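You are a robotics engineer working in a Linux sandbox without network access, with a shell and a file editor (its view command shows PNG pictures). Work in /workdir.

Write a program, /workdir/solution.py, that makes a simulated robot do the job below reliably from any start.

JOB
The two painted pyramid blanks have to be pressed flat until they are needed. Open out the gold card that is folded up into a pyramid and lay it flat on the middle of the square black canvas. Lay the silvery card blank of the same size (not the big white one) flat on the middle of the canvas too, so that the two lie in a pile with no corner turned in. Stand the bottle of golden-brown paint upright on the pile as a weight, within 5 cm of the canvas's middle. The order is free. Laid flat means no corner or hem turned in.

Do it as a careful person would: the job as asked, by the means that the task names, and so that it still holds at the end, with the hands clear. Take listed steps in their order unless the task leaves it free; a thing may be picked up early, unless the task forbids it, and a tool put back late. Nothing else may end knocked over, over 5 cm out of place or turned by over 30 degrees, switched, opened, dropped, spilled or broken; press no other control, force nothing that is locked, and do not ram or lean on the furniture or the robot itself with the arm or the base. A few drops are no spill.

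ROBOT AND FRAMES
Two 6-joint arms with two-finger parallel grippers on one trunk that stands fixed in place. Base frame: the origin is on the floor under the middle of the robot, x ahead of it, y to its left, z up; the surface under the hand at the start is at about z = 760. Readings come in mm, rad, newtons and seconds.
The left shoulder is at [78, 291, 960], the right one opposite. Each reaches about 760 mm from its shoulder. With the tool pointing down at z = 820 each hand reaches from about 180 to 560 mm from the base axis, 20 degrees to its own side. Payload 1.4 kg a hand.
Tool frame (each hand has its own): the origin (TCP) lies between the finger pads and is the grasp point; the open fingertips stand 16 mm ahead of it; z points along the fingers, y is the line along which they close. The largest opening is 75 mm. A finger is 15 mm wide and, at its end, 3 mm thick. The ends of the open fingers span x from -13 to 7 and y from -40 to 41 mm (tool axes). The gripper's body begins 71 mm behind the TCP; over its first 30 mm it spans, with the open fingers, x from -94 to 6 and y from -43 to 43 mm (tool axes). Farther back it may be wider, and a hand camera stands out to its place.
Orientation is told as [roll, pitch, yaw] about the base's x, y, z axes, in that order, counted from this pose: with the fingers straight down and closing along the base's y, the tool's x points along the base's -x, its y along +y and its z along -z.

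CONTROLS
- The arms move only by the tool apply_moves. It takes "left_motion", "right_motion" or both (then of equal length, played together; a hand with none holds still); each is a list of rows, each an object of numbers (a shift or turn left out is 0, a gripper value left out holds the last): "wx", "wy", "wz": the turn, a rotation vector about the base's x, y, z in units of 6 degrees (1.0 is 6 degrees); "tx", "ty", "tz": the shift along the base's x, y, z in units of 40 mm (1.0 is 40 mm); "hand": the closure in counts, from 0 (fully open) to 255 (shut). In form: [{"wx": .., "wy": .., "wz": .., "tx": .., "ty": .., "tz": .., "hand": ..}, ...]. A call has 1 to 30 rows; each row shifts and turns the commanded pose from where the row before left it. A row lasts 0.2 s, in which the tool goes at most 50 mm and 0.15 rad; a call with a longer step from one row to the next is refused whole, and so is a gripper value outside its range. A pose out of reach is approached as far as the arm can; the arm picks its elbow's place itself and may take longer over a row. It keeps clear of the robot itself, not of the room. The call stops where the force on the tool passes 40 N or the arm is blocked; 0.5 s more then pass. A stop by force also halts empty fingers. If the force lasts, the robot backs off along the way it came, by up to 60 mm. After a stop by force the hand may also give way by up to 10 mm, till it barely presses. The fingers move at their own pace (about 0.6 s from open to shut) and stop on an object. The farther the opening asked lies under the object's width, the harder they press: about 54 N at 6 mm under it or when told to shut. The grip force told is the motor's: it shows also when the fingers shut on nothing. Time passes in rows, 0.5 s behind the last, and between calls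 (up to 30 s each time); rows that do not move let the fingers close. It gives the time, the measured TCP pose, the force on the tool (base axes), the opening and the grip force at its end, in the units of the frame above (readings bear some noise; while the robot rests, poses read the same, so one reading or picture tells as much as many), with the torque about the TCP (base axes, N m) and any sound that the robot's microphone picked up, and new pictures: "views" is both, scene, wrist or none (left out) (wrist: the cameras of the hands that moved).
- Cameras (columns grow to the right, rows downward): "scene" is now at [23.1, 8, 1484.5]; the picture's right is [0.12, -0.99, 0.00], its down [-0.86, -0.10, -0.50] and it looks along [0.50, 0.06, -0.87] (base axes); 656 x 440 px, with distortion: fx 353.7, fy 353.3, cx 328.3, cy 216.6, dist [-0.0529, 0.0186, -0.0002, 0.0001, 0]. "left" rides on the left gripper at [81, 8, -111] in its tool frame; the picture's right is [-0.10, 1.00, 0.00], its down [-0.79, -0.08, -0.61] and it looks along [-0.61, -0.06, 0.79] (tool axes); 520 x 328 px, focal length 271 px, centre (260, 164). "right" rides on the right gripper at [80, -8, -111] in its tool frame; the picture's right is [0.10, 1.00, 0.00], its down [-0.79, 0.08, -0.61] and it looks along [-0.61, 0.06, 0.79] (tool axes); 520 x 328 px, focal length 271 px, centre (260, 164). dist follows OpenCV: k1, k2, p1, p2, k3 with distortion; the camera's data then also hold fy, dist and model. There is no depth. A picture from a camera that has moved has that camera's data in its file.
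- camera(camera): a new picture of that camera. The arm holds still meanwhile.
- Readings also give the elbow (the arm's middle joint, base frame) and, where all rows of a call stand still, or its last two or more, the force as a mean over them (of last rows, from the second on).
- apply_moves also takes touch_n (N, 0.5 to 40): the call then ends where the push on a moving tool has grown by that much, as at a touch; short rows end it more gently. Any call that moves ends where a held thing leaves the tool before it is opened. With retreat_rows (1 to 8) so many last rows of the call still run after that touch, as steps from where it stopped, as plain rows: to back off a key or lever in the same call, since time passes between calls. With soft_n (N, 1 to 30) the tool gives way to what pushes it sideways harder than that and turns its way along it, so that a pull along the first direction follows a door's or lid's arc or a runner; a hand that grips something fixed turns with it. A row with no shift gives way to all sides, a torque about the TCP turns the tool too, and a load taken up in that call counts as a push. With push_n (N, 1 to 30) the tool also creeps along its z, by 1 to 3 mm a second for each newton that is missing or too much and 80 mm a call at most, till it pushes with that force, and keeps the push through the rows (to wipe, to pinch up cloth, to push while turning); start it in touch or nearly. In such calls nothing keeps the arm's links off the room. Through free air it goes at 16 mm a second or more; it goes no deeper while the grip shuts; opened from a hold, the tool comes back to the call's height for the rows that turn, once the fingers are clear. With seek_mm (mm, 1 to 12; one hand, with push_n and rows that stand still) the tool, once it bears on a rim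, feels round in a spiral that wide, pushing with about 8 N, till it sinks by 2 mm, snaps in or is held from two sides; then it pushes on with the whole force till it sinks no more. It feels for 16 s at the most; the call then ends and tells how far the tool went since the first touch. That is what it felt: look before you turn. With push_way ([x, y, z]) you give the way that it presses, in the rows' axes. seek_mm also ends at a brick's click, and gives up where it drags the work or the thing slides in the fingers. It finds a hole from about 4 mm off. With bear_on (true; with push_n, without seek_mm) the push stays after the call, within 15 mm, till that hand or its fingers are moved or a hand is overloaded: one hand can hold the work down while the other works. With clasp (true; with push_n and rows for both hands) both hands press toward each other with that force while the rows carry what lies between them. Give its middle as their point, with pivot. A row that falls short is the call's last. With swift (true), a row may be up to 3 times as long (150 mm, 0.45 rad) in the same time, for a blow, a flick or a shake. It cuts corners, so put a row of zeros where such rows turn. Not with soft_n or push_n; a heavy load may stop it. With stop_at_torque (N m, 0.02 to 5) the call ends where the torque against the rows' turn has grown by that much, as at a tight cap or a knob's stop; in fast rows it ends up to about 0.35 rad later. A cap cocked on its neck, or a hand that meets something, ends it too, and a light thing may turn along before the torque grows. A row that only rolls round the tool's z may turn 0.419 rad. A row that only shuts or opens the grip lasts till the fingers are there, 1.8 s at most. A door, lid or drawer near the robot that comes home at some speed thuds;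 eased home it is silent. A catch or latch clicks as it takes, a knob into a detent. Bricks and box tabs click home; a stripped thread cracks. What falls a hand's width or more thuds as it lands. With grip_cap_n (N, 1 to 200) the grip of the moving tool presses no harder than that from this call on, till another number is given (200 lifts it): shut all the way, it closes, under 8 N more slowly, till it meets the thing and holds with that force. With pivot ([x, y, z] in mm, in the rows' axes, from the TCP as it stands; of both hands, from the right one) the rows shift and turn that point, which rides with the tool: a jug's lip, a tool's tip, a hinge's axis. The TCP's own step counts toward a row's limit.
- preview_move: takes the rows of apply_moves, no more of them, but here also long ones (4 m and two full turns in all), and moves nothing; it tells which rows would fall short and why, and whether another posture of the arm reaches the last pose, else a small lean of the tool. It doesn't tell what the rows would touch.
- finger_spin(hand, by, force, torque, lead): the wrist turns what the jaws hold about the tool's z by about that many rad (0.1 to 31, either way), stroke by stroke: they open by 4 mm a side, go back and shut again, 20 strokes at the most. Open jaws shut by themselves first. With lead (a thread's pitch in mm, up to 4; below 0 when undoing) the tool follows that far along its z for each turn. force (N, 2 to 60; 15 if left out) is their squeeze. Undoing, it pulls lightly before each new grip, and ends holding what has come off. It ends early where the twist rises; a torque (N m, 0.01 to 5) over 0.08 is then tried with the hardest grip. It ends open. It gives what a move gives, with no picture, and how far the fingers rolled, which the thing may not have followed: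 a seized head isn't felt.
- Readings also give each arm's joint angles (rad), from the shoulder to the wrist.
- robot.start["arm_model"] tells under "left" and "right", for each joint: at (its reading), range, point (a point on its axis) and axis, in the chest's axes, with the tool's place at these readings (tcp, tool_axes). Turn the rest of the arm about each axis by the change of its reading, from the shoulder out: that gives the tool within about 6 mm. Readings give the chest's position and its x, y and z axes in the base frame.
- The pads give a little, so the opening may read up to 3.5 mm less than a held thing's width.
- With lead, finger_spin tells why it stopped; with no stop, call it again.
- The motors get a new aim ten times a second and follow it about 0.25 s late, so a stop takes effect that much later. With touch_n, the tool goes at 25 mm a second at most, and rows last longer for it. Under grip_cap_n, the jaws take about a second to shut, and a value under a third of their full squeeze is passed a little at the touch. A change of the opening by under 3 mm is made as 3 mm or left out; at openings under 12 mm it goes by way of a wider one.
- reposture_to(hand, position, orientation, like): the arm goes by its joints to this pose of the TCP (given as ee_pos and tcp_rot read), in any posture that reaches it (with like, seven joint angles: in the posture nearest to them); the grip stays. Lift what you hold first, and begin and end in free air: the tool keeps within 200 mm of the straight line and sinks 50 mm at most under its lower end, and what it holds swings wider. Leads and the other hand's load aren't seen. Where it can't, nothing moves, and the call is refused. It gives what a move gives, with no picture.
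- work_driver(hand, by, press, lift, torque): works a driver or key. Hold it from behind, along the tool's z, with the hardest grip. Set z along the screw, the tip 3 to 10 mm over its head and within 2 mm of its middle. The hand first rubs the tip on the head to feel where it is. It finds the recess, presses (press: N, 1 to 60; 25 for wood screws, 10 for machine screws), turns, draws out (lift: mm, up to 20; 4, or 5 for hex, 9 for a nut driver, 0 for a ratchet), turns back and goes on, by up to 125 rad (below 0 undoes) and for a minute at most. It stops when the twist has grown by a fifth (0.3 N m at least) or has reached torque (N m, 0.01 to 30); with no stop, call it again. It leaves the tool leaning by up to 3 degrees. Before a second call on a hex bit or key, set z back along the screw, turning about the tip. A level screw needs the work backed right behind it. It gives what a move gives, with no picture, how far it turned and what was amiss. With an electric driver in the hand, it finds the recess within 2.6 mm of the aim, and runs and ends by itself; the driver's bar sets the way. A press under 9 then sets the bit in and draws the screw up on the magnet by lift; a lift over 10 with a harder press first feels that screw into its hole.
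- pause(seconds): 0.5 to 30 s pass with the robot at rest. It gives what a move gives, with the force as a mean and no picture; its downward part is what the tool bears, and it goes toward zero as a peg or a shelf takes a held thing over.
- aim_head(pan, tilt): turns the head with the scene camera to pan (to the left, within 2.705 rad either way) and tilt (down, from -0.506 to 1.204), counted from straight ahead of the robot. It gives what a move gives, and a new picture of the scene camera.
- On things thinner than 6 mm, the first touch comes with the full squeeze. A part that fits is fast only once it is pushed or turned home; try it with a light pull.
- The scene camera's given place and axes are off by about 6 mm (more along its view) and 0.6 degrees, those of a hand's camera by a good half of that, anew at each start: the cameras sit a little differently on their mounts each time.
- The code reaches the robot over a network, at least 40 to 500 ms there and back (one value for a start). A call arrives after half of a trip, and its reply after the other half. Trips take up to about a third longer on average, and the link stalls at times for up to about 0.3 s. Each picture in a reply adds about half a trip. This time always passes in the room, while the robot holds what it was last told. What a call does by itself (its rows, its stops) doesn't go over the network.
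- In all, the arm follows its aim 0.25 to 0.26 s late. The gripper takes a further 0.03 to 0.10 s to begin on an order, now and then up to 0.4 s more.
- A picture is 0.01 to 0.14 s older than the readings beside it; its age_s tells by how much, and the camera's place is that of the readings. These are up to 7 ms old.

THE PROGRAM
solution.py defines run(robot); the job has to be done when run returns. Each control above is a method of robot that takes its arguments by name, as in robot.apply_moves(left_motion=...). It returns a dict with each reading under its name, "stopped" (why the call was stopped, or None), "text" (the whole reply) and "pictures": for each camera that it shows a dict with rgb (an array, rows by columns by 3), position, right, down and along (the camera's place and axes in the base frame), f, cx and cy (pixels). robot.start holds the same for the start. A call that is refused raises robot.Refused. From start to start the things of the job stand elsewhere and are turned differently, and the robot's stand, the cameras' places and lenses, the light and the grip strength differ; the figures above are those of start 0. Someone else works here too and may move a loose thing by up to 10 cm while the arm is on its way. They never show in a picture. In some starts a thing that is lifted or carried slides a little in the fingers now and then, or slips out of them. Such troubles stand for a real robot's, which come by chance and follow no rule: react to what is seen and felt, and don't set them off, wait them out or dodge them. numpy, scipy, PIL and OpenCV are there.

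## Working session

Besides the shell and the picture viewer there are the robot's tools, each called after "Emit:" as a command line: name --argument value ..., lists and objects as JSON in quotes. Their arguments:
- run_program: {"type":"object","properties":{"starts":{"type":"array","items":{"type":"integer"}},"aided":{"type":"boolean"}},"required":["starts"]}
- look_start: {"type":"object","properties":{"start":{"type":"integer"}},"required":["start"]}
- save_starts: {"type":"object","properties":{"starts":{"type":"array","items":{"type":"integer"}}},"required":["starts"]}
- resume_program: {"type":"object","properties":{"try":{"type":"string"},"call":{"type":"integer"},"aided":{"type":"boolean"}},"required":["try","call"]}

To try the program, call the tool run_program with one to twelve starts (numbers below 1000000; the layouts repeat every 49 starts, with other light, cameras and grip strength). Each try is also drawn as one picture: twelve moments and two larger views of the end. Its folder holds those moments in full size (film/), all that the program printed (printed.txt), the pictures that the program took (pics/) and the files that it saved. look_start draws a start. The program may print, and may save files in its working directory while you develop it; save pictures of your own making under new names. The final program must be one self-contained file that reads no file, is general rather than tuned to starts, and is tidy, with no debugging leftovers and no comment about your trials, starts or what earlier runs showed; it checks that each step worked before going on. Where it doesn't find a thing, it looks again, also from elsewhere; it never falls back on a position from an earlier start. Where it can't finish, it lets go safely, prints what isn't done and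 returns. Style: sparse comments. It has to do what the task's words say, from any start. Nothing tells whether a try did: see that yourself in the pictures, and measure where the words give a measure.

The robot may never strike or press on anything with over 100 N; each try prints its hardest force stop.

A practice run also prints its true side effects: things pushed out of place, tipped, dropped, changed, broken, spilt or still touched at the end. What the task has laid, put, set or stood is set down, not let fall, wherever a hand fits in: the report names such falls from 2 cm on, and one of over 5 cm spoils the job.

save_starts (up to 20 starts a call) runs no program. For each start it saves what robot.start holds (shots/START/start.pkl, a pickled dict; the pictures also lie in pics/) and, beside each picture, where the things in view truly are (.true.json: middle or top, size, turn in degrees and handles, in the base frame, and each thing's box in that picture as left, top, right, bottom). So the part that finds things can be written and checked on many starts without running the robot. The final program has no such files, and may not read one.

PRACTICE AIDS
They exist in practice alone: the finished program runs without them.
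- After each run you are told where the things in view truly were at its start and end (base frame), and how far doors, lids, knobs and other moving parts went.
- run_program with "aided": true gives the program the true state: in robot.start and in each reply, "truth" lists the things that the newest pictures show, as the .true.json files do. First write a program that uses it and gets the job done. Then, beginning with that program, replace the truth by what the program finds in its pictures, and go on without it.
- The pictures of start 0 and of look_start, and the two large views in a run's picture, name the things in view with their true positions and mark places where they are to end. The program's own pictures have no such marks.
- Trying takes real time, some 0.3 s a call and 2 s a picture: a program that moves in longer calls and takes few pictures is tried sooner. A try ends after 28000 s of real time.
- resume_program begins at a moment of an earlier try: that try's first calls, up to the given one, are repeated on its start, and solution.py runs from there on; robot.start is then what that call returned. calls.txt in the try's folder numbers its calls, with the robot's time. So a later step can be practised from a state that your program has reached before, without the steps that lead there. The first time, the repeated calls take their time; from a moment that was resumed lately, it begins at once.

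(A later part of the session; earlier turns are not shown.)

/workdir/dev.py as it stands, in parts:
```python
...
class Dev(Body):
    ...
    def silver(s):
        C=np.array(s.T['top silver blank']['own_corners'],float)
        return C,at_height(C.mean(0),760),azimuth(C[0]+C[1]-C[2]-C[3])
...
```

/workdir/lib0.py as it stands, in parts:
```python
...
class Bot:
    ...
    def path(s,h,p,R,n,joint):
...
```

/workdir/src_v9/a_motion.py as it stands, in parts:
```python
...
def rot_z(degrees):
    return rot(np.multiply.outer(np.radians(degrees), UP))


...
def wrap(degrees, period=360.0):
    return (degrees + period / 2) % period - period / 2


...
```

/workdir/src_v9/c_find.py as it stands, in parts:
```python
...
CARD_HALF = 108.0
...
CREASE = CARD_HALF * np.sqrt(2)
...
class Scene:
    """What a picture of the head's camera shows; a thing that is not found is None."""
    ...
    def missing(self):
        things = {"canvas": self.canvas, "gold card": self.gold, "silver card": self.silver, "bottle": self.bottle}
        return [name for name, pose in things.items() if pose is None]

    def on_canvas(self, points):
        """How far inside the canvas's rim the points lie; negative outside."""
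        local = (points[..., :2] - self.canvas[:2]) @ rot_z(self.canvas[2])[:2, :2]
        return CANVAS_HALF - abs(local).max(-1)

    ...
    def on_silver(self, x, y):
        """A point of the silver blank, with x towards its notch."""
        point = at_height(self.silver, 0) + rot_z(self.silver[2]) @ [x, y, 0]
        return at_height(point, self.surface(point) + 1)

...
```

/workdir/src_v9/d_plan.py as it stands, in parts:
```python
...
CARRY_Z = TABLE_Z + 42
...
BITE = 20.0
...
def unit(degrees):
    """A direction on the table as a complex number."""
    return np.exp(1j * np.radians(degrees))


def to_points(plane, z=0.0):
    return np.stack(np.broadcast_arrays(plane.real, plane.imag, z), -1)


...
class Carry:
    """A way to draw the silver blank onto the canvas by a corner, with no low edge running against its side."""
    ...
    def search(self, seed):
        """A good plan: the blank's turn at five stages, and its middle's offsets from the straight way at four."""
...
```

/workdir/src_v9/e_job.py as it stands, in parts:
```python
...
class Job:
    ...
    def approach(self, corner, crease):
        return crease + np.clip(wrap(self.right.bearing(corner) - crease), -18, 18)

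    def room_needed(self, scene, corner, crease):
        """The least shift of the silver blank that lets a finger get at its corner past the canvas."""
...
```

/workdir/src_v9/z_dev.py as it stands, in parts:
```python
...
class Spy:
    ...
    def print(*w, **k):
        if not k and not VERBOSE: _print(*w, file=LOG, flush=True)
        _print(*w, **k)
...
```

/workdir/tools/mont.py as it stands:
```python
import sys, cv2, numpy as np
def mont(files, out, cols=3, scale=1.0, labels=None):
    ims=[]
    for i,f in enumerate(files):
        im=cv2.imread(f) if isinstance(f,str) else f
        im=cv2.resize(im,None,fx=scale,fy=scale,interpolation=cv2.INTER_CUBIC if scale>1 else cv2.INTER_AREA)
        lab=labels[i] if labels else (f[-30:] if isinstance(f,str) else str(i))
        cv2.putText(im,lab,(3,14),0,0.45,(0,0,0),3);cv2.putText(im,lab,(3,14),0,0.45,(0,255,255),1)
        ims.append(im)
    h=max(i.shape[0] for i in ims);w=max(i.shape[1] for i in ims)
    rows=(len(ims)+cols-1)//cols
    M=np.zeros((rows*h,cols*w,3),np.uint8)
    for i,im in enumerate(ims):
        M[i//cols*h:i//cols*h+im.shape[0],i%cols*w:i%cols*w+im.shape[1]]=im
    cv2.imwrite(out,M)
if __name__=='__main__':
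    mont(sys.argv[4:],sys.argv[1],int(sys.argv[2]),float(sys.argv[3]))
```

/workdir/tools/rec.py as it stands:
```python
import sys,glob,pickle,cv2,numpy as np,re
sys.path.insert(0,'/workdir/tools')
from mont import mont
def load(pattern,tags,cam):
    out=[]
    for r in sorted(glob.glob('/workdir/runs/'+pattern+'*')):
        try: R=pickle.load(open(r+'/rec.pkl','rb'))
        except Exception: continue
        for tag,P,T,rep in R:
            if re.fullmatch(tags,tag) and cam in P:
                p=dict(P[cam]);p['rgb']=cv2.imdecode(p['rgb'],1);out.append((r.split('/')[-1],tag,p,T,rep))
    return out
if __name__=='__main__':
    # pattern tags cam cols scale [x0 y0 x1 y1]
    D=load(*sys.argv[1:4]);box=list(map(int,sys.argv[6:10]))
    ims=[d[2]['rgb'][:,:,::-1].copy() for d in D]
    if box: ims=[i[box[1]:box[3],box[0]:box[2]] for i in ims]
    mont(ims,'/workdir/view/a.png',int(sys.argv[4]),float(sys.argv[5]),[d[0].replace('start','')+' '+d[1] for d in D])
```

```bash
cd /workdir && python - <<'E'
import sys; sys.path.insert(0,'tools')
from rec import load
from mont import mont
import cv2
ims=[];lab=[]
for s in ('244','293','342','391'):
    D=load('060_start'+s,'survey|draw_silver|check_unmoved','scene')[:5]
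    for d in D: ims.append(d[2]['rgb'][60:400,130:530,::-1].copy()); lab.append(s+' '+d[1])
mont(ims,'view/a.png',5,0.95,lab)
E
```

```text
(no output)
```

View /workdir/view/a.png

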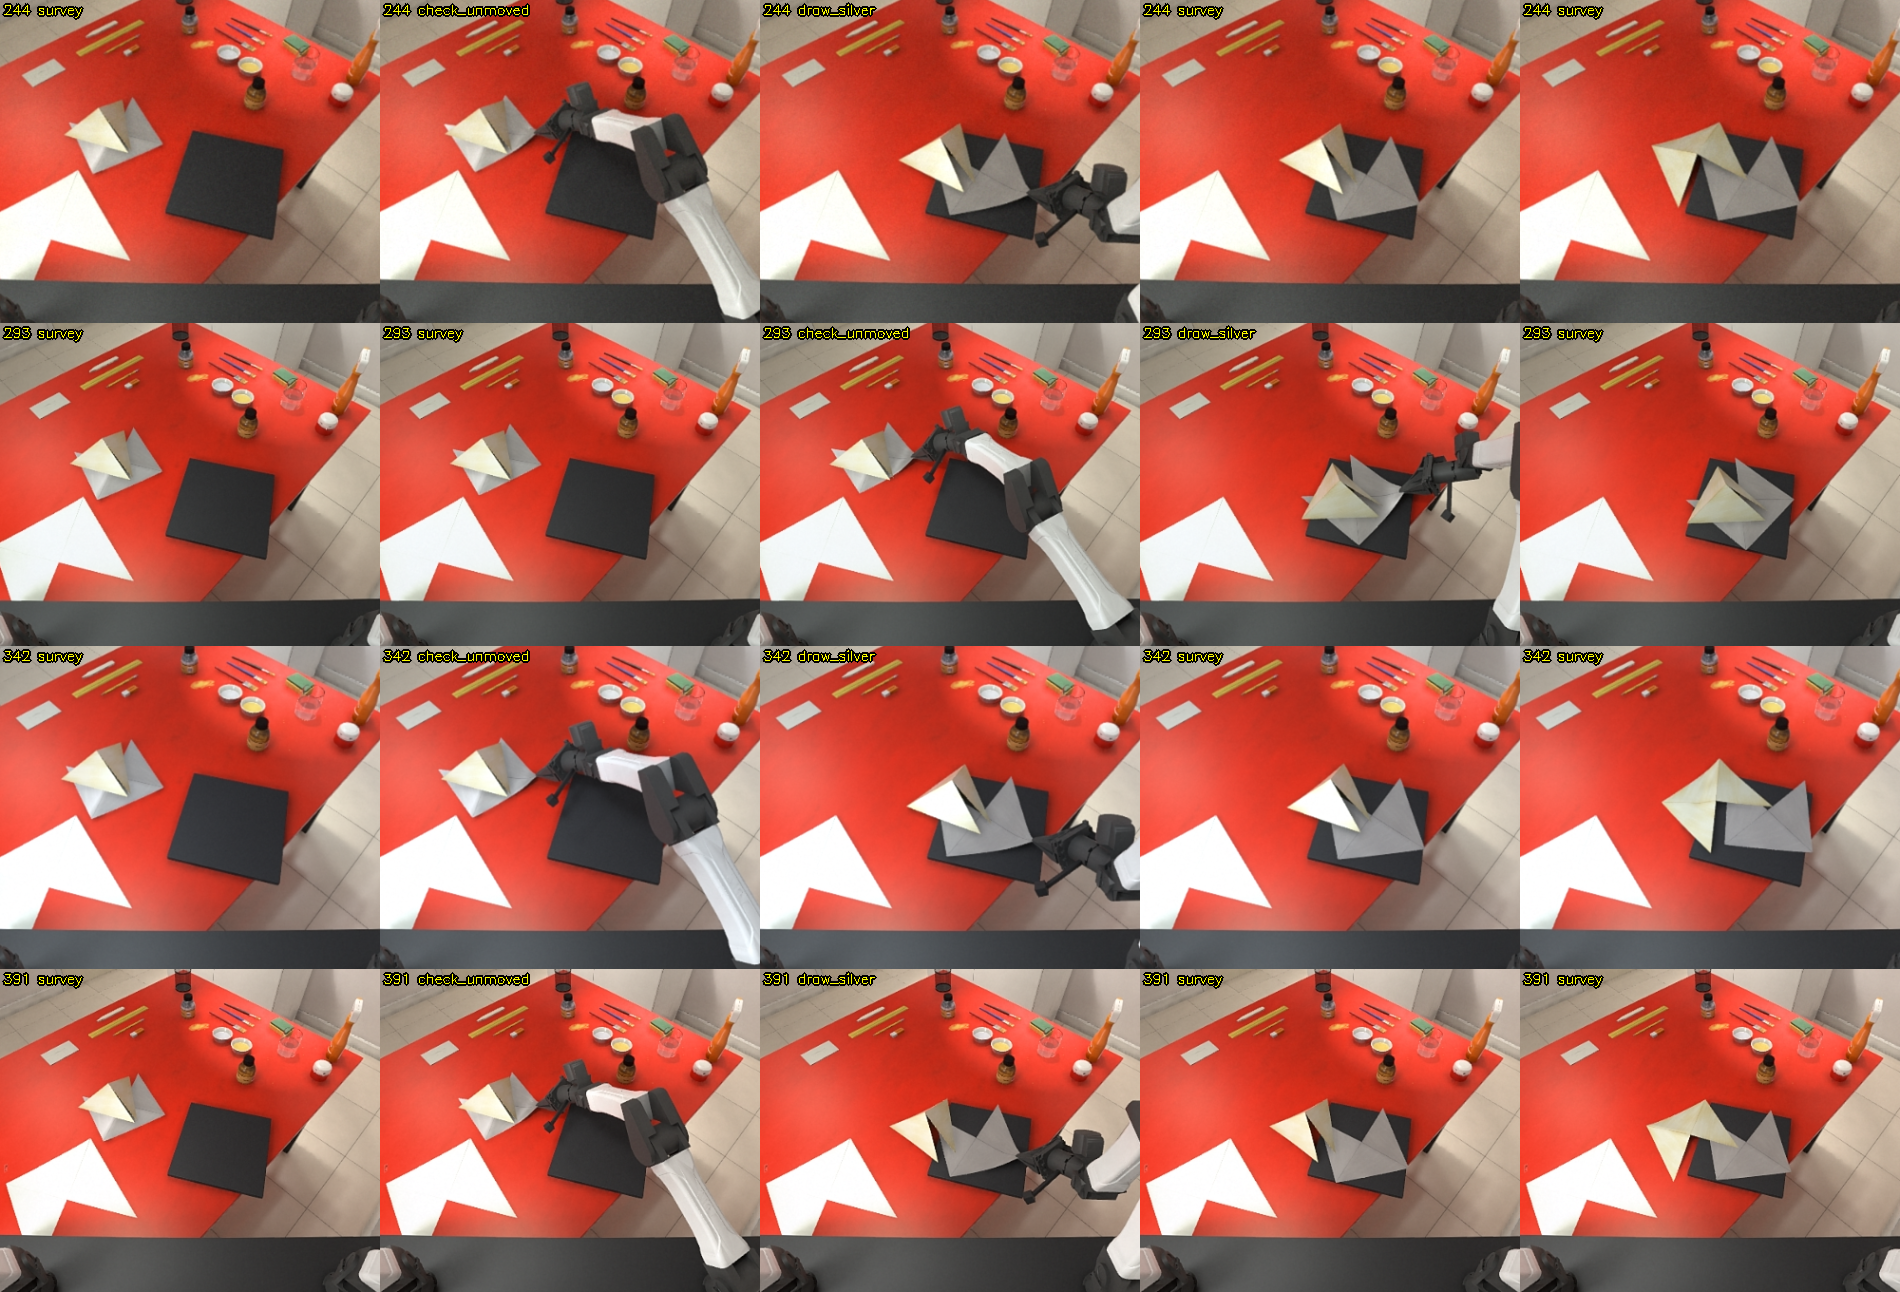

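```bash
cd /workdir && cat tools/brief.py && cat tools/tplan.py && ls runs/059_start195 runs/059_start195/pics && head -70 runs/059_start195/calls.txt | cut -c1-160 && cat runs/059_start195/pics/$(ls runs/059_start195/pics | grep json | head -1) && nproc
```

```text
import sys,glob,re
# compact per-run summary
for d in sorted(glob.glob('/workdir/runs/'+sys.argv[1]+'*')):
    L=open(d+'/log.txt').read().split('\n');o=[]
    for l in L:
        if l.startswith('room'): o.append(re.sub(r'\s+',' ',re.sub(r"'\w+': ",'',l)).replace('.',''))
        elif l.startswith('miss ahead'): w=l.split();o.append(f'm{float(w[2]):.0f},{float(w[4]):.0f}'+('' if w[5]=='True' else '?'))
        elif l.startswith('creep'): o.append('cr%d'%max(int(w.split('/')[2]) for w in l.split()[1:]))
        elif l.startswith(('stand up','grip','aside','carried','slid','bottle over')): o.append(l)
        elif l.startswith('gold shift'): o.append('G'+l.split()[2][0]+l.split()[-1]+'c'+l.split('cost [')[1].split('.')[0].strip())
        elif l.startswith('bottle tilt'): pass
        elif 'STOP' in l: o.append(l.strip()[:150])
        elif l.startswith(('Trouble','Not')): o.append('!!'+l)
    T=[l for l in L if 'TRUE' in l] or [l for l in L if 'LOOK' in l]
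    print('==',d.split('/')[-1],re.sub(r' +',' ','|'.join(o)).replace('. ',' ').replace('.]',']')[:int(sys.argv[2]) if len(sys.argv)>2 else 900]);print('  END',T[-1].strip()[:200])
import sys,time,pickle;sys.path[:0]=['/workdir/tools','/workdir/src']
from tfind import *
from d_plan import *
from layouts import things
ims=[]
for s in map(int,sys.argv[1:]) if len(sys.argv)>1 else range(49):
    T=things(s);st=pickle.load(open(f'/workdir/shots/{s}/start.pkl','rb'));arm=Arm(st,'right')
    sc=Scene.__new__(Scene);sc.canvas=tcanvas(T);sc.silver=tsilver(T);sc.gold=tgold(T);sc.gold[3]=88
    sc.bottle=tbottle(T) if 'gold paint bottle' in T else np.array([700,-250,760.])
    m=np.ones((220,320),np.uint8)
    W=at_height(sc.silver,0)+(np.array([[361,334,0],[656,286,0],[698,545,0],[425,594,0]])-[694,134,0])@rot_z(sc.silver[2]+15).T
    cv2.fillConvexPoly(m,np.int32((W[:,1::-1]+[800,0])/5),0);sc.free_map=5*cv2.distanceTransform(m,2,5)
    c=sc.on_silver(-108,-108)
    for room in range(0,130,10):
        c2=c+room*heading(sc.silver[2]-10);az=arm.bearing(c2)
        if sc.on_canvas(c2-np.outer(np.arange(0,61,10),heading(az))).max()<-16:break
    t=time.time();P=Carry(sc,arm,c2,sc.silver[2]+45,az)
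    print(s,'room',room,f'off {az-sc.silver[2]-45:.0f} bgap {P.bottle_gap:.0f}',(P.turns[::6]+P.crease).round().astype(int).tolist(),*P.report.values())
    im=np.full((380,400,3),255,np.uint8);px=lambda p:np.int32(np.c_[200-(p[:,1]-50)/2,380-(p[:,0]-150)/2])
    cv2.fillConvexPoly(im,px(canvas_shape(sc.canvas[None])[0,0]),(190,190,190));cv2.polylines(im,[px(W)],True,(0,160,0));cv2.circle(im,px(sc.bottle[None])[0],16,(0,100,200),-1)
    for i in range(0,31,6):
        cv2.polylines(im,[px(to_points(complex(*P.grips[i,:2])-20*np.exp(1j*np.radians(az+P.turns[i]))+np.exp(1j*np.radians(P.crease+P.turns[i]))*P.RIM))],True,(255-8*i,0,8*i))
    cv2.polylines(im,[px(P.grips)],False,(0,0,0),2);ims.append(im)
if len(ims)<20: mont(ims,'/workdir/view/a.png',4,0.9,sys.argv[1:])
print(time.time()-t)
runs/059_start195:
calls.txt
film
film.png
pics
printed.txt
solution.py

runs/059_start195/pics:
000_left.json
000_left.png
000_right.json
000_right.png
000_scene.json
000_scene.png
002_scene.json
002_scene.png
003_scene.json
003_scene.png
017_right.json
017_right.png
024_right.json
024_right.png
025_right.json
025_right.png
027_right.json
027_right.png
034_right.json
034_right.png
035_right.json
035_right.png
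050_scene.json
050_scene.png
055_scene.json
055_scene.png
062_scene.json
062_scene.png
063_scene.json
063_scene.png
064_left.json
064_left.png
078_scene.json
078_scene.png
079_scene.json
079_scene.png
080_right.json
080_right.png
091_left.json
091_left.png
107_scene.json
107_scene.png
108_scene.json
108_scene.png
110_scene.json
110_scene.png
111_scene.json
111_scene.png
113_scene.json
113_scene.png
114_scene.json
114_scene.png
116_scene.json
116_scene.png
117_scene.json
117_scene.png
119_scene.json
119_scene.png
120_scene.json
120_scene.png
122_scene.json
122_scene.png
123_scene.json
123_scene.png
125_scene.json
125_scene.png
126_scene.json
126_scene.png
128_scene.json
128_scene.png
129_scene.json
129_scene.png
131_scene.json
131_scene.png
132_scene.json
132_scene.png
134_scene.json
134_scene.png
135_scene.json
135_scene.png
137_scene.json
137_scene.png
138_scene.json
138_scene.png
140_scene.json
140_scene.png
141_scene.json
141_scene.png
143_scene.json
143_scene.png
144_scene.json
144_scene.png
146_scene.json
146_scene.png
147_scene.json
147_scene.png
149_scene.json
149_scene.png
150_scene.json
150_scene.png
152_scene.json
152_scene.png
153_scene.json
153_scene.png
155_scene.json
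155_scene.png
156_scene.json
156_scene.png
158_scene.json
158_scene.png
159_scene.json
159_scene.png
161_scene.json
161_scene.png
162_scene.json
162_scene.png
164_scene.json
164_scene.png
165_scene.json
165_scene.png
167_scene.json
167_scene.png
168_scene.json
168_scene.png
170_scene.json
170_scene.png
171_scene.json
171_scene.png
173_scene.json
173_scene.png
174_scene.json
174_scene.png
176_scene.json
176_scene.png
177_scene.json
177_scene.png
179_scene.json
179_scene.png
180_scene.json
180_scene.png
182_scene.json
182_scene.png
183_scene.json
183_scene.png
185_scene.json
185_scene.png
186_scene.json
186_scene.png
188_scene.json
188_scene.png
189_scene.json
189_scene.png
191_scene.json
191_scene.png
192_scene.json
192_scene.png
194_scene.json
194_scene.png
195_scene.json
195_scene.png
1 3.8 s apply_moves
2 5.4 s aim_head
3 6.0 s camera
4 21.4 s apply_moves
5 22.6 s apply_moves
6 23.7 s apply_moves
7 24.9 s apply_moves
8 26.2 s apply_moves
9 27.4 s apply_moves
10 28.6 s apply_moves
11 29.9 s apply_moves
12 31.3 s apply_moves
13 38.7 s apply_moves
14 39.9 s apply_moves
15 41.9 s apply_moves
16 43.1 s apply_moves
17 44.3 s apply_moves
18 45.5 s apply_moves
19 46.7 s apply_moves
20 48.1 s apply_moves
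21 49.7 s apply_moves
22 51.3 s apply_moves
23 53.1 s apply_moves
24 54.6 s apply_moves
25 55.7 s apply_moves
26 56.9 s apply_moves
27 58.2 s apply_moves
28 59.6 s apply_moves
29 61.1 s apply_moves
30 62.7 s apply_moves
31 64.1 s apply_moves
32 65.4 s apply_moves
33 66.8 s apply_moves
34 68.2 s apply_moves
35 69.6 s apply_moves
36 72.2 s apply_moves
37 74.1 s apply_moves
38 75.5 s apply_moves
39 82.1 s apply_moves
40 82.5 s camera
41 85.3 s apply_moves
42 92.3 s apply_moves
43 95.0 s apply_moves
44 95.5 s camera
45 99.2 s apply_moves
46 101.0 s apply_moves
47 103.0 s apply_moves
48 107.4 s apply_moves
49 108.9 s aim_head
50 109.5 s camera
51 116.2 s apply_moves
52 118.5 s apply_moves
53 119.6 s apply_moves
54 122.8 s apply_moves
55 124.0 s apply_moves
56 125.2 s apply_moves
57 126.4 s apply_moves
58 127.6 s apply_moves
59 129.0 s apply_moves
60 130.3 s apply_moves
61 136.6 s apply_moves
62 138.1 s aim_head
63 138.8 s camera
64 144.1 s apply_moves
65 146.3 s apply_moves
66 147.9 s apply_moves
67 149.0 s apply_moves
68 150.2 s apply_moves
69 151.3 s apply_moves
70 152.5 s apply_moves
{"position": [179.0, 95.5, 1115.8], "right": [0.0994, 0.9951, 0.0004], "down": [0.7824, -0.0784, 0.6178], "along": [0.6148, -0.0611, -0.7864], "f": 270.8, "cx": 260.0, "cy": 164.0, "age_s": 0.038}2
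```

```bash
cd /workdir && cat > tools/tslip.py <<'E'
import sys,glob,json,pickle,os,re
os.environ['OMP_NUM_THREADS']='1';os.environ['OPENBLAS_NUM_THREADS']='1'
sys.path[:0]=['/workdir/tools','/workdir/src']
from e_job import *
cv2.setNumThreads(1)
def pic(f):
    p=json.load(open(f[:-4]+'.json'));p['rgb']=cv2.imread(f)[:,:,::-1].copy();return p
def one(d):
    out='/workdir/view/slip/'+d.split('/')[-1]+'.pkl'
    if os.path.exists(out): return
    F=sorted(glob.glob(d+'/pics/*_scene.png'))[1:];N=[int(os.path.basename(f)[:3]) for f in F]
    kinds=[]
    i=0
    while i<len(F):
        if i+1<len(F) and N[i+1]==N[i]+1: kinds.append(('S',F[i+1]));i+=2
        else: kinds.append(('s',F[i]));i+=1
    m=re.search('SssS',''.join(k for k,_ in kinds))
    if not m: return
    a=Scene(pic(kinds[m.start()][1]))
    if a.missing(): return
    a.free_map
    b0=Scene(pic(kinds[m.start()+3][1]))
    rec=dict(before={k:getattr(a,k) for k in('canvas','silver','gold','bottle','free_map','base','middle')},after={k:getattr(b0,k) for k in('canvas','silver','gold','bottle')},files=[k[1] for k in kinds[m.start():m.start()+4]])
    pickle.dump(rec,open(out,'wb'))
if __name__=='__main__':
    os.makedirs('/workdir/view/slip',exist_ok=True)
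    D=[d for p in sys.argv[1:] for d in sorted(glob.glob('/workdir/runs/'+p+'*'))]
    from multiprocessing import Pool
    with Pool(2) as P: P.map(one,D,1)
E
time python tools/tslip.py 041 042 054 055 056 057 059 060; ls view/slip | wc -l
```

```text
61
real	1m51.529s
user	3m27.585s
sys	0m11.203s
```

```bash
cd /workdir && cat > tools/tslip2.py <<'E'
import sys,glob,pickle,os
os.environ['OMP_NUM_THREADS']='1';os.environ['OPENBLAS_NUM_THREADS']='1'
sys.path[:0]=['/workdir/tools','/workdir/src']
from e_job import *
np.set_printoptions(suppress=True,linewidth=200)
class R:
    def __init__(s,st): s.start=st
def load(f):
    rec=pickle.load(open(f,'rb'));sc=Scene.__new__(Scene);sc.__dict__.update(rec['before'])
    s=int(f.split('start')[-1][:-4]);st=pickle.load(open(f'/workdir/shots/{s%49}/start.pkl','rb'))
    return rec,sc,Job(R(st))
def plan(sc,job):
    corner,crease=sc.on_silver(-CARD_HALF,-CARD_HALF),wrap(sc.silver[2]+45)
    room=job.room_needed(sc,corner,crease);az=job.approach(corner+room,crease)
    return Carry(sc,job.right,corner+room,crease,az),room
def rel(sil,gold):
    return (np.r_[gold[:2]-sil[:2],0]@rot_z(sil[2]))[:2]
def one(f):
    rec,sc,job=load(f);c,room=plan(sc,job)
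    corners=c.grips[:,0]+1j*c.grips[:,1]-BITE*unit(c.az+c.turns)
    rec.update(corners=corners,turns=c.turns,crease=c.crease,outline=c.outline,room=room,lift=c.grips[:,2]-CARRY_Z,report=c.report,name=os.path.basename(f)[:-4])
    return rec
if __name__=='__main__':
    from multiprocessing import Pool
    with Pool(2) as P: D=P.map(one,sorted(glob.glob('/workdir/view/slip/*.pkl')),1)
    pickle.dump(D,open('/workdir/view/slip_v9.pkl','wb'))
E
time python tools/tslip2.py
cat > /tmp/s3.py <<'E'
import sys;sys.path[:0]=['/workdir/tools','/workdir/src']
from tslip2 import *
D=pickle.load(open('/workdir/view/slip_v9.pkl','rb'));rows=[]
for r in D:
    b,a=r['before'],r['after']
    if a['silver'] is None: continue
    sc=Scene.__new__(Scene);sc.__dict__.update(b)
    sil=a['silver'].copy();want=r['crease']+r['turns'][-1]-45
    slip=rel(sil,a['gold'])-rel(b['silver'],b['gold'])
    ways=unit(r['crease']+r['turns'])
    rid=r['outline'][len(Carry.RIM):]  # c0 c1 c1 c2 c2 c3
    P=r['corners'][:,None]+ways[:,None]*rid
    depth=sc.on_canvas(to_points(P))
    # right back corner = the one with the smallest y in silver frame among 1,3
    loc=(rid-CREASE)*unit(45);k=1 if loc[1].imag<loc[3].imag else 3;s0=0 if k==1 else 5
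    i=np.argmax(depth[:,k]>0) if (depth[:,k]>0).any() else 30
    e=(P[i,s0]-P[i,k]);e/=abs(e);sl=(sc.on_canvas(to_points(P[i,k]+20*e))-depth[i,k])/20
    v=(P[i,k]-P[i-1,k])/ways[i]*unit(45)
    mid=r['corners']+ways*CREASE;dm=np.diff(mid)/ways[1:]*unit(45);L=r['lift'][1:]/22
    rows.append((np.linalg.norm(slip),f"{r['name'][4:]} L{int(r['name'].split('start')[1])%49} slip {slip.round()} dturn {wrap(sil[2]-want):.0f} turn {r['turns'][-1]:.0f} rb {np.round(loc[k])} i {i} dmax {depth[:,k].max():.0f} slant {sl:.2f} vdir {np.degrees(np.angle(v)):.0f} lifted move {np.round((dm*L).sum())}"))
for _,t in sorted(rows,reverse=True): print(t.replace('start',''))
E
python /tmp/s3.py
```

```text
391 L48 slip [ 58. 132.] dturn 7 turn -24 rb (117-73j) i 18 dmax 4 slant 1.00 vdir -122 lifted move (-171-223j)
195 L48 slip [ 35. 106.] dturn 7 turn -22 rb (118-75j) i 17 dmax 2 slant 1.00 vdir -122 lifted move (-164-232j)
244 L48 slip [51. 82.] dturn 7 turn -24 rb (116-73j) i 18 dmax 1 slant 1.00 vdir -129 lifted move (-167-237j)
342 L48 slip [31. 79.] dturn 9 turn -31 rb (119-72j) i 30 dmax -14 slant 1.00 vdir -113 lifted move (-134-211j)
166 L19 slip [63. 21.] dturn 4 turn 41 rb (115-77j) i 30 dmax -16 slant 1.00 vdir -167 lifted move (-272-121j)
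147 L0 slip [51. -1.] dturn -1 turn 62 rb (120-74j) i 30 dmax -7 slant 0.83 vdir 128 lifted move (-273-44j)
168 L21 slip [41. 13.] dturn -1 turn 42 rb (115-73j) i 30 dmax -14 slant 1.00 vdir -173 lifted move (-261-102j)
173 L26 slip [37. 11.] dturn -0 turn 59 rb (119-74j) i 30 dmax -7 slant 0.85 vdir 144 lifted move (-258-81j)
154 L7 slip [35. -4.] dturn -0 turn 82 rb (117-71j) i 29 dmax 19 slant 0.69 vdir 101 lifted move (-257+2j)
151 L4 slip [29.  2.] dturn -2 turn 75 rb (113-74j) i 29 dmax 24 slant 0.63 vdir 100 lifted move (-252-17j)
190 L43 slip [-27.  -8.] dturn 1 turn 50 rb (116-76j) i 30 dmax -15 slant 1.00 vdir 115 lifted move (-223-97j)
155 L8 slip [27. -0.] dturn 4 turn 57 rb (111-74j) i 30 dmax -12 slant 0.97 vdir 106 lifted move (-211-62j)
182 L35 slip [21. 17.] dturn -4 turn 36 rb (118-75j) i 30 dmax -8 slant 0.98 vdir 134 lifted move (-252-44j)
167 L20 slip [-25.  -4.] dturn 1 turn 46 rb (116-74j) i 30 dmax -16 slant 0.99 vdir 110 lifted move (-237-39j)
176 L29 slip [24.  3.] dturn 7 turn 62 rb (117-76j) i 30 dmax 4 slant 0.74 vdir 114 lifted move (-241-14j)
293 L48 slip [17. 18.] dturn 2 turn 10 rb (93-76j) i 24 dmax 13 slant 0.80 vdir -163 lifted move (-243-99j)
130 L32 slip [20. 13.] dturn -1 turn 41 rb (119-73j) i 30 dmax -12 slant 0.99 vdir 131 lifted move (-216-133j)
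152 L5 slip [14. 17.] dturn -1 turn 28 rb (114-76j) i 30 dmax -12 slant 1.00 vdir 125 lifted move (-212-113j)
193 L46 slip [17. 14.] dturn -0 turn 34 rb (117-76j) i 30 dmax -12 slant 1.00 vdir 133 lifted move (-228-62j)
132 L34 slip [20.  6.] dturn 0 turn 33 rb (119-77j) i 30 dmax -19 slant 1.00 vdir 108 lifted move (-211-148j)
179 L32 slip [20.  8.] dturn 1 turn 41 rb (114-77j) i 30 dmax -8 slant 0.99 vdir 124 lifted move (-205-133j)
191 L44 slip [17. 13.] dturn 1 turn 35 rb (108-80j) i 30 dmax -9 slant 1.00 vdir 109 lifted move (-243-112j)
180 L33 slip [-15. -13.] dturn 5 turn 58 rb (115-74j) i 30 dmax -15 slant 0.99 vdir 111 lifted move (-244-6j)
181 L34 slip [13. 16.] dturn -14 turn 31 rb (118-73j) i 30 dmax -16 slant 1.00 vdir 120 lifted move (-224-127j)
172 L25 slip [19. -2.] dturn 1 turn 61 rb (116-75j) i 28 dmax 23 slant 0.64 vdir 131 lifted move (-303-27j)
133 L35 slip [-5. 17.] dturn -1 turn 39 rb (115-76j) i 30 dmax -6 slant 0.99 vdir 136 lifted move (-236-50j)
189 L42 slip [-17.   0.] dturn -0 turn 38 rb (116-75j) i 30 dmax 8 slant 0.93 vdir 159 lifted move (-227-70j)
170 L23 slip [12.  9.] dturn -0 turn 72 rb (117-73j) i 29 dmax 25 slant 0.65 vdir 99 lifted move (-237-20j)
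158 L11 slip [ 7. 12.] dturn 4 turn -4 rb (118-73j) i 27 dmax 23 slant 0.86 vdir -105 lifted move (-170-235j)
188 L41 slip [13.  3.] dturn 3 turn 50 rb (117-72j) i 28 dmax 18 slant 0.68 vdir 154 lifted move (-284-74j)
135 L37 slip [ 9. 10.] dturn 1 turn 61 rb (118-74j) i 27 dmax 16 slant 0.60 vdir 114 lifted move (-276-26j)
159 L12 slip [12.  6.] dturn 2 turn 77 rb (112-75j) i 30 dmax 7 slant 0.72 vdir 90 lifted move (-215+6j)
164 L17 slip [10.  8.] dturn -2 turn 34 rb (116-75j) i 30 dmax -16 slant 1.00 vdir 114 lifted move (-217-39j)
149 L2 slip [ 5. 12.] dturn 0 turn 34 rb (119-73j) i 30 dmax -18 slant 0.98 vdir 102 lifted move (-207-86j)
120 L22 slip [10.  7.] dturn -3 turn 56 rb (116-76j) i 30 dmax -10 slant 0.99 vdir 126 lifted move (-253-23j)
192 L45 slip [ 4. 12.] dturn 4 turn 55 rb (121-74j) i 29 dmax 23 slant 0.64 vdir 114 lifted move (-247-77j)
165 L18 slip [12. -0.] dturn 4 turn 44 rb (113-73j) i 29 dmax 14 slant 0.90 vdir 137 lifted move (-267+9j)
156 L9 slip [12. -2.] dturn 1 turn 43 rb (116-71j) i 29 dmax 9 slant 0.91 vdir 160 lifted move (-225-82j)
177 L30 slip [7. 9.] dturn 3 turn 57 rb (115-75j) i 29 dmax 23 slant 0.65 vdir 103 lifted move (-248-51j)
128 L30 slip [7. 9.] dturn 8 turn 52 rb (116-76j) i 30 dmax 14 slant 0.65 vdir 101 lifted move (-245-66j)
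131 L33 slip [-10.  -5.] dturn 2 turn 58 rb (116-76j) i 30 dmax -17 slant 0.99 vdir 111 lifted move (-235-4j)
194 L47 slip [-11.  -2.] dturn -0 turn 60 rb (113-74j) i 30 dmax -14 slant 0.99 vdir 113 lifted move (-245-4j)
184 L37 slip [3. 9.] dturn 16 turn 53 rb (111-73j) i 30 dmax 25 slant 0.59 vdir 111 lifted move (-201-74j)
183 L36 slip [8. 6.] dturn -0 turn 48 rb (117-75j) i 30 dmax -17 slant 0.97 vdir 99 lifted move (-229-32j)
178 L31 slip [ 9. -1.] dturn -2 turn 80 rb (119-74j) i 30 dmax 22 slant 0.87 vdir 78 lifted move (-173+15j)
157 L10 slip [8. 3.] dturn 2 turn 78 rb (121-74j) i 27 dmax 13 slant 0.71 vdir 108 lifted move (-296-16j)
150 L3 slip [-8.  3.] dturn 2 turn 43 rb (117-75j) i 30 dmax -14 slant 1.00 vdir 116 lifted move (-244-58j)
169 L22 slip [-7.  5.] dturn -4 turn 59 rb (114-76j) i 30 dmax -10 slant 1.00 vdir 122 lifted move (-249-25j)
171 L24 slip [3. 8.] dturn -3 turn 61 rb (117-74j) i 29 dmax 11 slant 0.71 vdir 133 lifted move (-269-46j)
175 L28 slip [8. 3.] dturn -1 turn 62 rb (118-71j) i 29 dmax 18 slant 0.59 vdir 113 lifted move (-239-36j)
161 L14 slip [-6.  5.] dturn -3 turn 34 rb (120-73j) i 30 dmax -18 slant 1.00 vdir -163 lifted move (-244-109j)
174 L27 slip [1. 8.] dturn -0 turn 35 rb (119-75j) i 30 dmax -17 slant 1.00 vdir 129 lifted move (-228-105j)
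134 L36 slip [6. 3.] dturn 1 turn 47 rb (117-74j) i 30 dmax -17 slant 0.97 vdir 102 lifted move (-223-32j)
163 L16 slip [-6. -2.] dturn 5 turn 45 rb (110-76j) i 30 dmax -11 slant 0.99 vdir 154 lifted move (-256-7j)
186 L39 slip [ 5. -2.] dturn 1 turn 77 rb (116-75j) i 30 dmax 9 slant 0.71 vdir 83 lifted move (-197-24j)
185 L38 slip [ 5. -3.] dturn -1 turn 56 rb (117-72j) i 27 dmax 17 slant 0.85 vdir 144 lifted move (-281-46j)
148 L1 slip [-2.  4.] dturn 1 turn 38 rb (114-75j) i 30 dmax -15 slant 0.99 vdir 105 lifted move (-225-65j)
153 L6 slip [4. 1.] dturn 11 turn 52 rb (113-75j) i 30 dmax -14 slant 0.96 vdir 115 lifted move (-234-9j)
187 L40 slip [-1. -2.] dturn 1 turn 52 rb (115-73j) i 30 dmax -5 slant 0.99 vdir 134 lifted move (-266-11j)
162 L15 slip [ 1. -1.] dturn 29 turn 35 rb (116-75j) i 30 dmax -17 slant 0.98 vdir 177 lifted move (-238-56j)
real	3m54.265s
user	7m23.857s
sys	0m13.632s
```

```bash
cd /workdir; cat > /tmp/s4.py <<'E'
import sys;sys.path[:0]=['/workdir/tools','/workdir/src']
from tslip2 import *
D=pickle.load(open('/workdir/view/slip_v9.pkl','rb'));rows=[]
for r in D:
    b,a=r['before'],r['after']
    if a['silver'] is None: continue
    sc=Scene.__new__(Scene);sc.__dict__.update(b)
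    slip=rel(a['silver'],a['gold'])-rel(b['silver'],b['gold'])
    t=np.linspace(0,30,241);turns=np.interp(t,np.arange(31),r['turns']);corners=np.interp(t,np.arange(31),r['corners'])
    ways=unit(r['crease']+turns)
    rid=r['outline'][len(Carry.RIM):]
    loc=(rid-CREASE)*unit(45);k=1 if loc[1].imag<loc[3].imag else 3;s0=0 if k==1 else 5
    e=(rid[s0]-rid[k]);e/=abs(e);txt=''
    for back in (0,25,50,75):
        p=corners+ways*(rid[k]+back*e);p2=corners+ways*(rid[k]+(back+20)*e)
        d,d2=sc.on_canvas(to_points(p)),sc.on_canvas(to_points(p2))
        if (d>-6).any():
            i=np.argmax(d>-6);v=(p[i]-p[i-1])/(ways[i]*e)
            txt+=f' | s{(d2[i]-d[i])/20:.2f} v{np.degrees(np.angle(v)):.0f} @{t[i]:.0f}'
        else: txt+=' | -'
    # sweep of the edge: sideways travel of the last 60mm while near canvas rim
    rows.append((np.linalg.norm(slip),f"{r['name'][4:]} L{int(r['name'].split('start')[1])%49} slip {slip.round()} turn {r['turns'][-1]:.0f}"+txt))
for _,t in sorted(rows,reverse=True): print(t.replace('start',''))
E
python /tmp/s4.py
```

```text
391 L48 slip [ 58. 132.] turn -24 | s1.00 v74 @16 | s0.13 v66 @12 | s0.13 v65 @12 | s0.14 v63 @11
195 L48 slip [ 35. 106.] turn -22 | s1.00 v76 @14 | s0.11 v71 @11 | s0.12 v70 @11 | s0.12 v69 @11
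244 L48 slip [51. 82.] turn -24 | s1.00 v68 @17 | s1.00 v67 @14 | s0.08 v81 @11 | s0.08 v80 @11
342 L48 slip [31. 79.] turn -31 | - | s1.00 v81 @22 | s0.11 v75 @16 | s0.11 v74 @16
166 L19 slip [63. 21.] turn 41 | - | s1.00 v33 @27 | s1.00 v36 @23 | s1.00 v37 @20
147 L0 slip [51. -1.] turn 62 | - | s0.87 v-26 @28 | s0.91 v-16 @25 | s0.94 v-5 @20
168 L21 slip [41. 13.] turn 42 | - | s1.00 v26 @28 | s1.00 v26 @24 | s1.00 v33 @21
173 L26 slip [37. 11.] turn 59 | - | s0.88 v-9 @29 | s0.92 v0 @27 | s0.95 v11 @26
154 L7 slip [35. -4.] turn 82 | s0.72 v-59 @28 | s0.79 v-51 @27 | s0.86 v-40 @25 | s0.92 v-20 @22
151 L4 slip [29.  2.] turn 75 | s0.69 v-59 @28 | s0.75 v-50 @26 | s0.82 v-38 @24 | s0.88 v-25 @21
190 L43 slip [-27.  -8.] turn 50 | - | s1.00 v-37 @28 | s0.97 v-14 @24 | s0.92 v3 @21
155 L8 slip [27. -0.] turn 57 | - | s0.98 v-50 @28 | s1.00 v-40 @26 | s1.00 v-21 @23
182 L35 slip [21. 17.] turn 36 | - | s0.95 v-16 @26 | s0.92 v1 @23 | s0.88 v11 @20
167 L20 slip [-25.  -4.] turn 46 | - | s1.00 v-46 @27 | s1.00 v-26 @23 | s0.98 v-12 @18
176 L29 slip [24.  3.] turn 62 | s0.77 v-46 @29 | s0.82 v-36 @28 | s0.87 v-27 @26 | s0.92 v-13 @24
293 L48 slip [17. 18.] turn 10 | s0.81 v39 @21 | s0.58 v41 @18 | s0.57 v42 @16 | s0.56 v44 @15
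130 L32 slip [20. 13.] turn 41 | - | s0.97 v-18 @27 | s0.93 v2 @23 | s0.88 v17 @21
152 L5 slip [14. 17.] turn 28 | - | s0.99 v-25 @28 | s0.96 v-12 @25 | s0.92 v20 @22
193 L46 slip [17. 14.] turn 34 | - | s0.99 v-19 @28 | s0.97 v-8 @25 | s0.93 v1 @22
132 L34 slip [20.  6.] turn 33 | - | s1.00 v-44 @28 | s0.95 v-19 @25 | s0.89 v73 @19
179 L32 slip [20.  8.] turn 41 | - | s0.97 v-25 @27 | s0.91 v12 @24 | s0.86 v28 @21
191 L44 slip [17. 13.] turn 35 | - | s0.99 v-40 @25 | s0.93 v4 @18 | s0.91 v70 @14
180 L33 slip [-15. -13.] turn 58 | - | s1.00 v-45 @28 | s1.00 v-33 @25 | s0.98 v-22 @21
181 L34 slip [13. 16.] turn 31 | - | s1.00 v-32 @28 | s0.98 v-3 @23 | s0.96 v9 @18
172 L25 slip [19. -2.] turn 61 | s0.67 v-28 @27 | s0.71 v-21 @25 | s0.76 v-17 @23 | s0.82 v-6 @20
133 L35 slip [-5. 17.] turn 39 | - | s0.97 v-16 @27 | s0.94 v-5 @24 | s0.90 v7 @22
189 L42 slip [-17.   0.] turn 38 | s0.92 v0 @29 | s0.89 v7 @26 | s0.86 v-4 @24 | s0.80 v9 @21
170 L23 slip [12.  9.] turn 72 | s0.68 v-60 @28 | s0.74 v-54 @27 | s0.80 v-46 @26 | s0.87 v-32 @24
158 L11 slip [ 7. 12.] turn -4 | s0.86 v92 @26 | s0.86 v87 @22 | s0.86 v70 @18 | s0.87 v69 @16
188 L41 slip [13.  3.] turn 50 | s0.71 v-6 @26 | s0.76 v4 @23 | s0.80 v13 @20 | s0.86 v22 @17
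135 L37 slip [ 9. 10.] turn 61 | s0.63 v-46 @26 | s0.69 v-37 @25 | s0.75 v-22 @23 | s0.82 v-9 @20
159 L12 slip [12.  6.] turn 77 | s0.76 v-69 @29 | s0.82 v-64 @27 | s0.88 v-56 @25 | s0.94 v-55 @24
164 L17 slip [10.  8.] turn 34 | - | s1.00 v-40 @29 | s0.99 v-29 @26 | s0.97 v-16 @24
149 L2 slip [ 5. 12.] turn 34 | - | s0.99 v-52 @29 | s1.00 v-40 @26 | s0.97 v-13 @23
120 L22 slip [10.  7.] turn 56 | - | s0.98 v-25 @27 | s0.95 v-10 @24 | s0.91 v5 @21
192 L45 slip [ 4. 12.] turn 55 | s0.66 v-47 @29 | s0.73 v-37 @28 | s0.81 v-25 @27 | s0.89 v-8 @25
165 L18 slip [12. -0.] turn 44 | s0.88 v-23 @28 | s0.84 v-16 @25 | s0.80 v-7 @23 | s0.75 v1 @20
156 L9 slip [12. -2.] turn 43 | s0.91 v-1 @28 | s0.88 v6 @26 | s0.85 v2 @23 | s0.80 v13 @20
177 L30 slip [7. 9.] turn 57 | s0.68 v-57 @28 | s0.73 v-50 @27 | s0.79 v-39 @26 | s0.85 v-29 @24
128 L30 slip [7. 9.] turn 52 | s0.71 v-56 @29 | s0.77 v-49 @28 | s0.84 v-40 @27 | s0.91 v-23 @25
131 L33 slip [-10.  -5.] turn 58 | - | s1.00 v-44 @29 | s1.00 v-33 @26 | s0.98 v-30 @23
194 L47 slip [-11.  -2.] turn 60 | - | s1.00 v-42 @28 | s1.00 v-40 @24 | s0.98 v-27 @21
184 L37 slip [3. 9.] turn 53 | s0.68 v-44 @29 | s0.74 v-39 @28 | s0.81 v-27 @27 | s0.87 v-12 @26
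183 L36 slip [8. 6.] turn 48 | - | s0.98 v-56 @29 | s1.00 v-44 @26 | s0.99 v-15 @22
178 L31 slip [ 9. -1.] turn 80 | s0.61 v-82 @29 | s0.67 v-76 @29 | s0.74 v-69 @28 | s0.81 v-65 @27
157 L10 slip [8. 3.] turn 78 | s0.73 v-52 @25 | s0.78 v-41 @22 | s0.83 v-31 @20 | s0.88 v-15 @18
150 L3 slip [-8.  3.] turn 43 | - | s0.99 v-35 @27 | s0.95 v-14 @23 | s0.91 v2 @20
169 L22 slip [-7.  5.] turn 59 | - | s0.99 v-29 @27 | s0.96 v-20 @24 | s0.91 v-6 @20
171 L24 slip [3. 8.] turn 61 | s0.72 v-28 @28 | s0.76 v-21 @27 | s0.80 v-13 @25 | s0.86 v-23 @22
175 L28 slip [8. 3.] turn 62 | s0.64 v-45 @28 | s0.69 v-37 @28 | s0.74 v-27 @27 | s0.80 v-15 @26
161 L14 slip [-6.  5.] turn 34 | - | s1.00 v36 @29 | s1.00 v36 @27 | s1.00 v36 @25
174 L27 slip [1. 8.] turn 35 | - | s1.00 v-25 @28 | s0.99 v-25 @23 | s0.95 v7 @17
134 L36 slip [6. 3.] turn 47 | - | s0.98 v-53 @29 | s1.00 v-43 @26 | s0.99 v-24 @24
163 L16 slip [-6. -2.] turn 45 | - | s1.00 v-46 @24 | s1.00 v-35 @22 | s0.98 v-20 @19
186 L39 slip [ 5. -2.] turn 77 | s0.75 v-76 @29 | s0.82 v-70 @28 | s0.88 v-64 @26 | s0.94 v-53 @24
185 L38 slip [ 5. -3.] turn 56 | s0.83 v-16 @25 | s0.78 v-4 @22 | s0.73 v6 @20 | s0.68 v14 @18
148 L1 slip [-2.  4.] turn 38 | - | s1.00 v-48 @28 | s0.99 v-21 @24 | s0.97 v-9 @21
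153 L6 slip [4. 1.] turn 52 | - | s0.98 v-42 @28 | s0.99 v-35 @26 | s1.00 v-31 @24
187 L40 slip [-1. -2.] turn 52 | s0.99 v-29 @30 | s0.98 v-30 @24 | s0.95 v-19 @22 | s0.90 v-7 @20
162 L15 slip [ 1. -1.] turn 35 | - | s0.98 v17 @29 | s0.98 v17 @27 | s0.98 v17 @25
```

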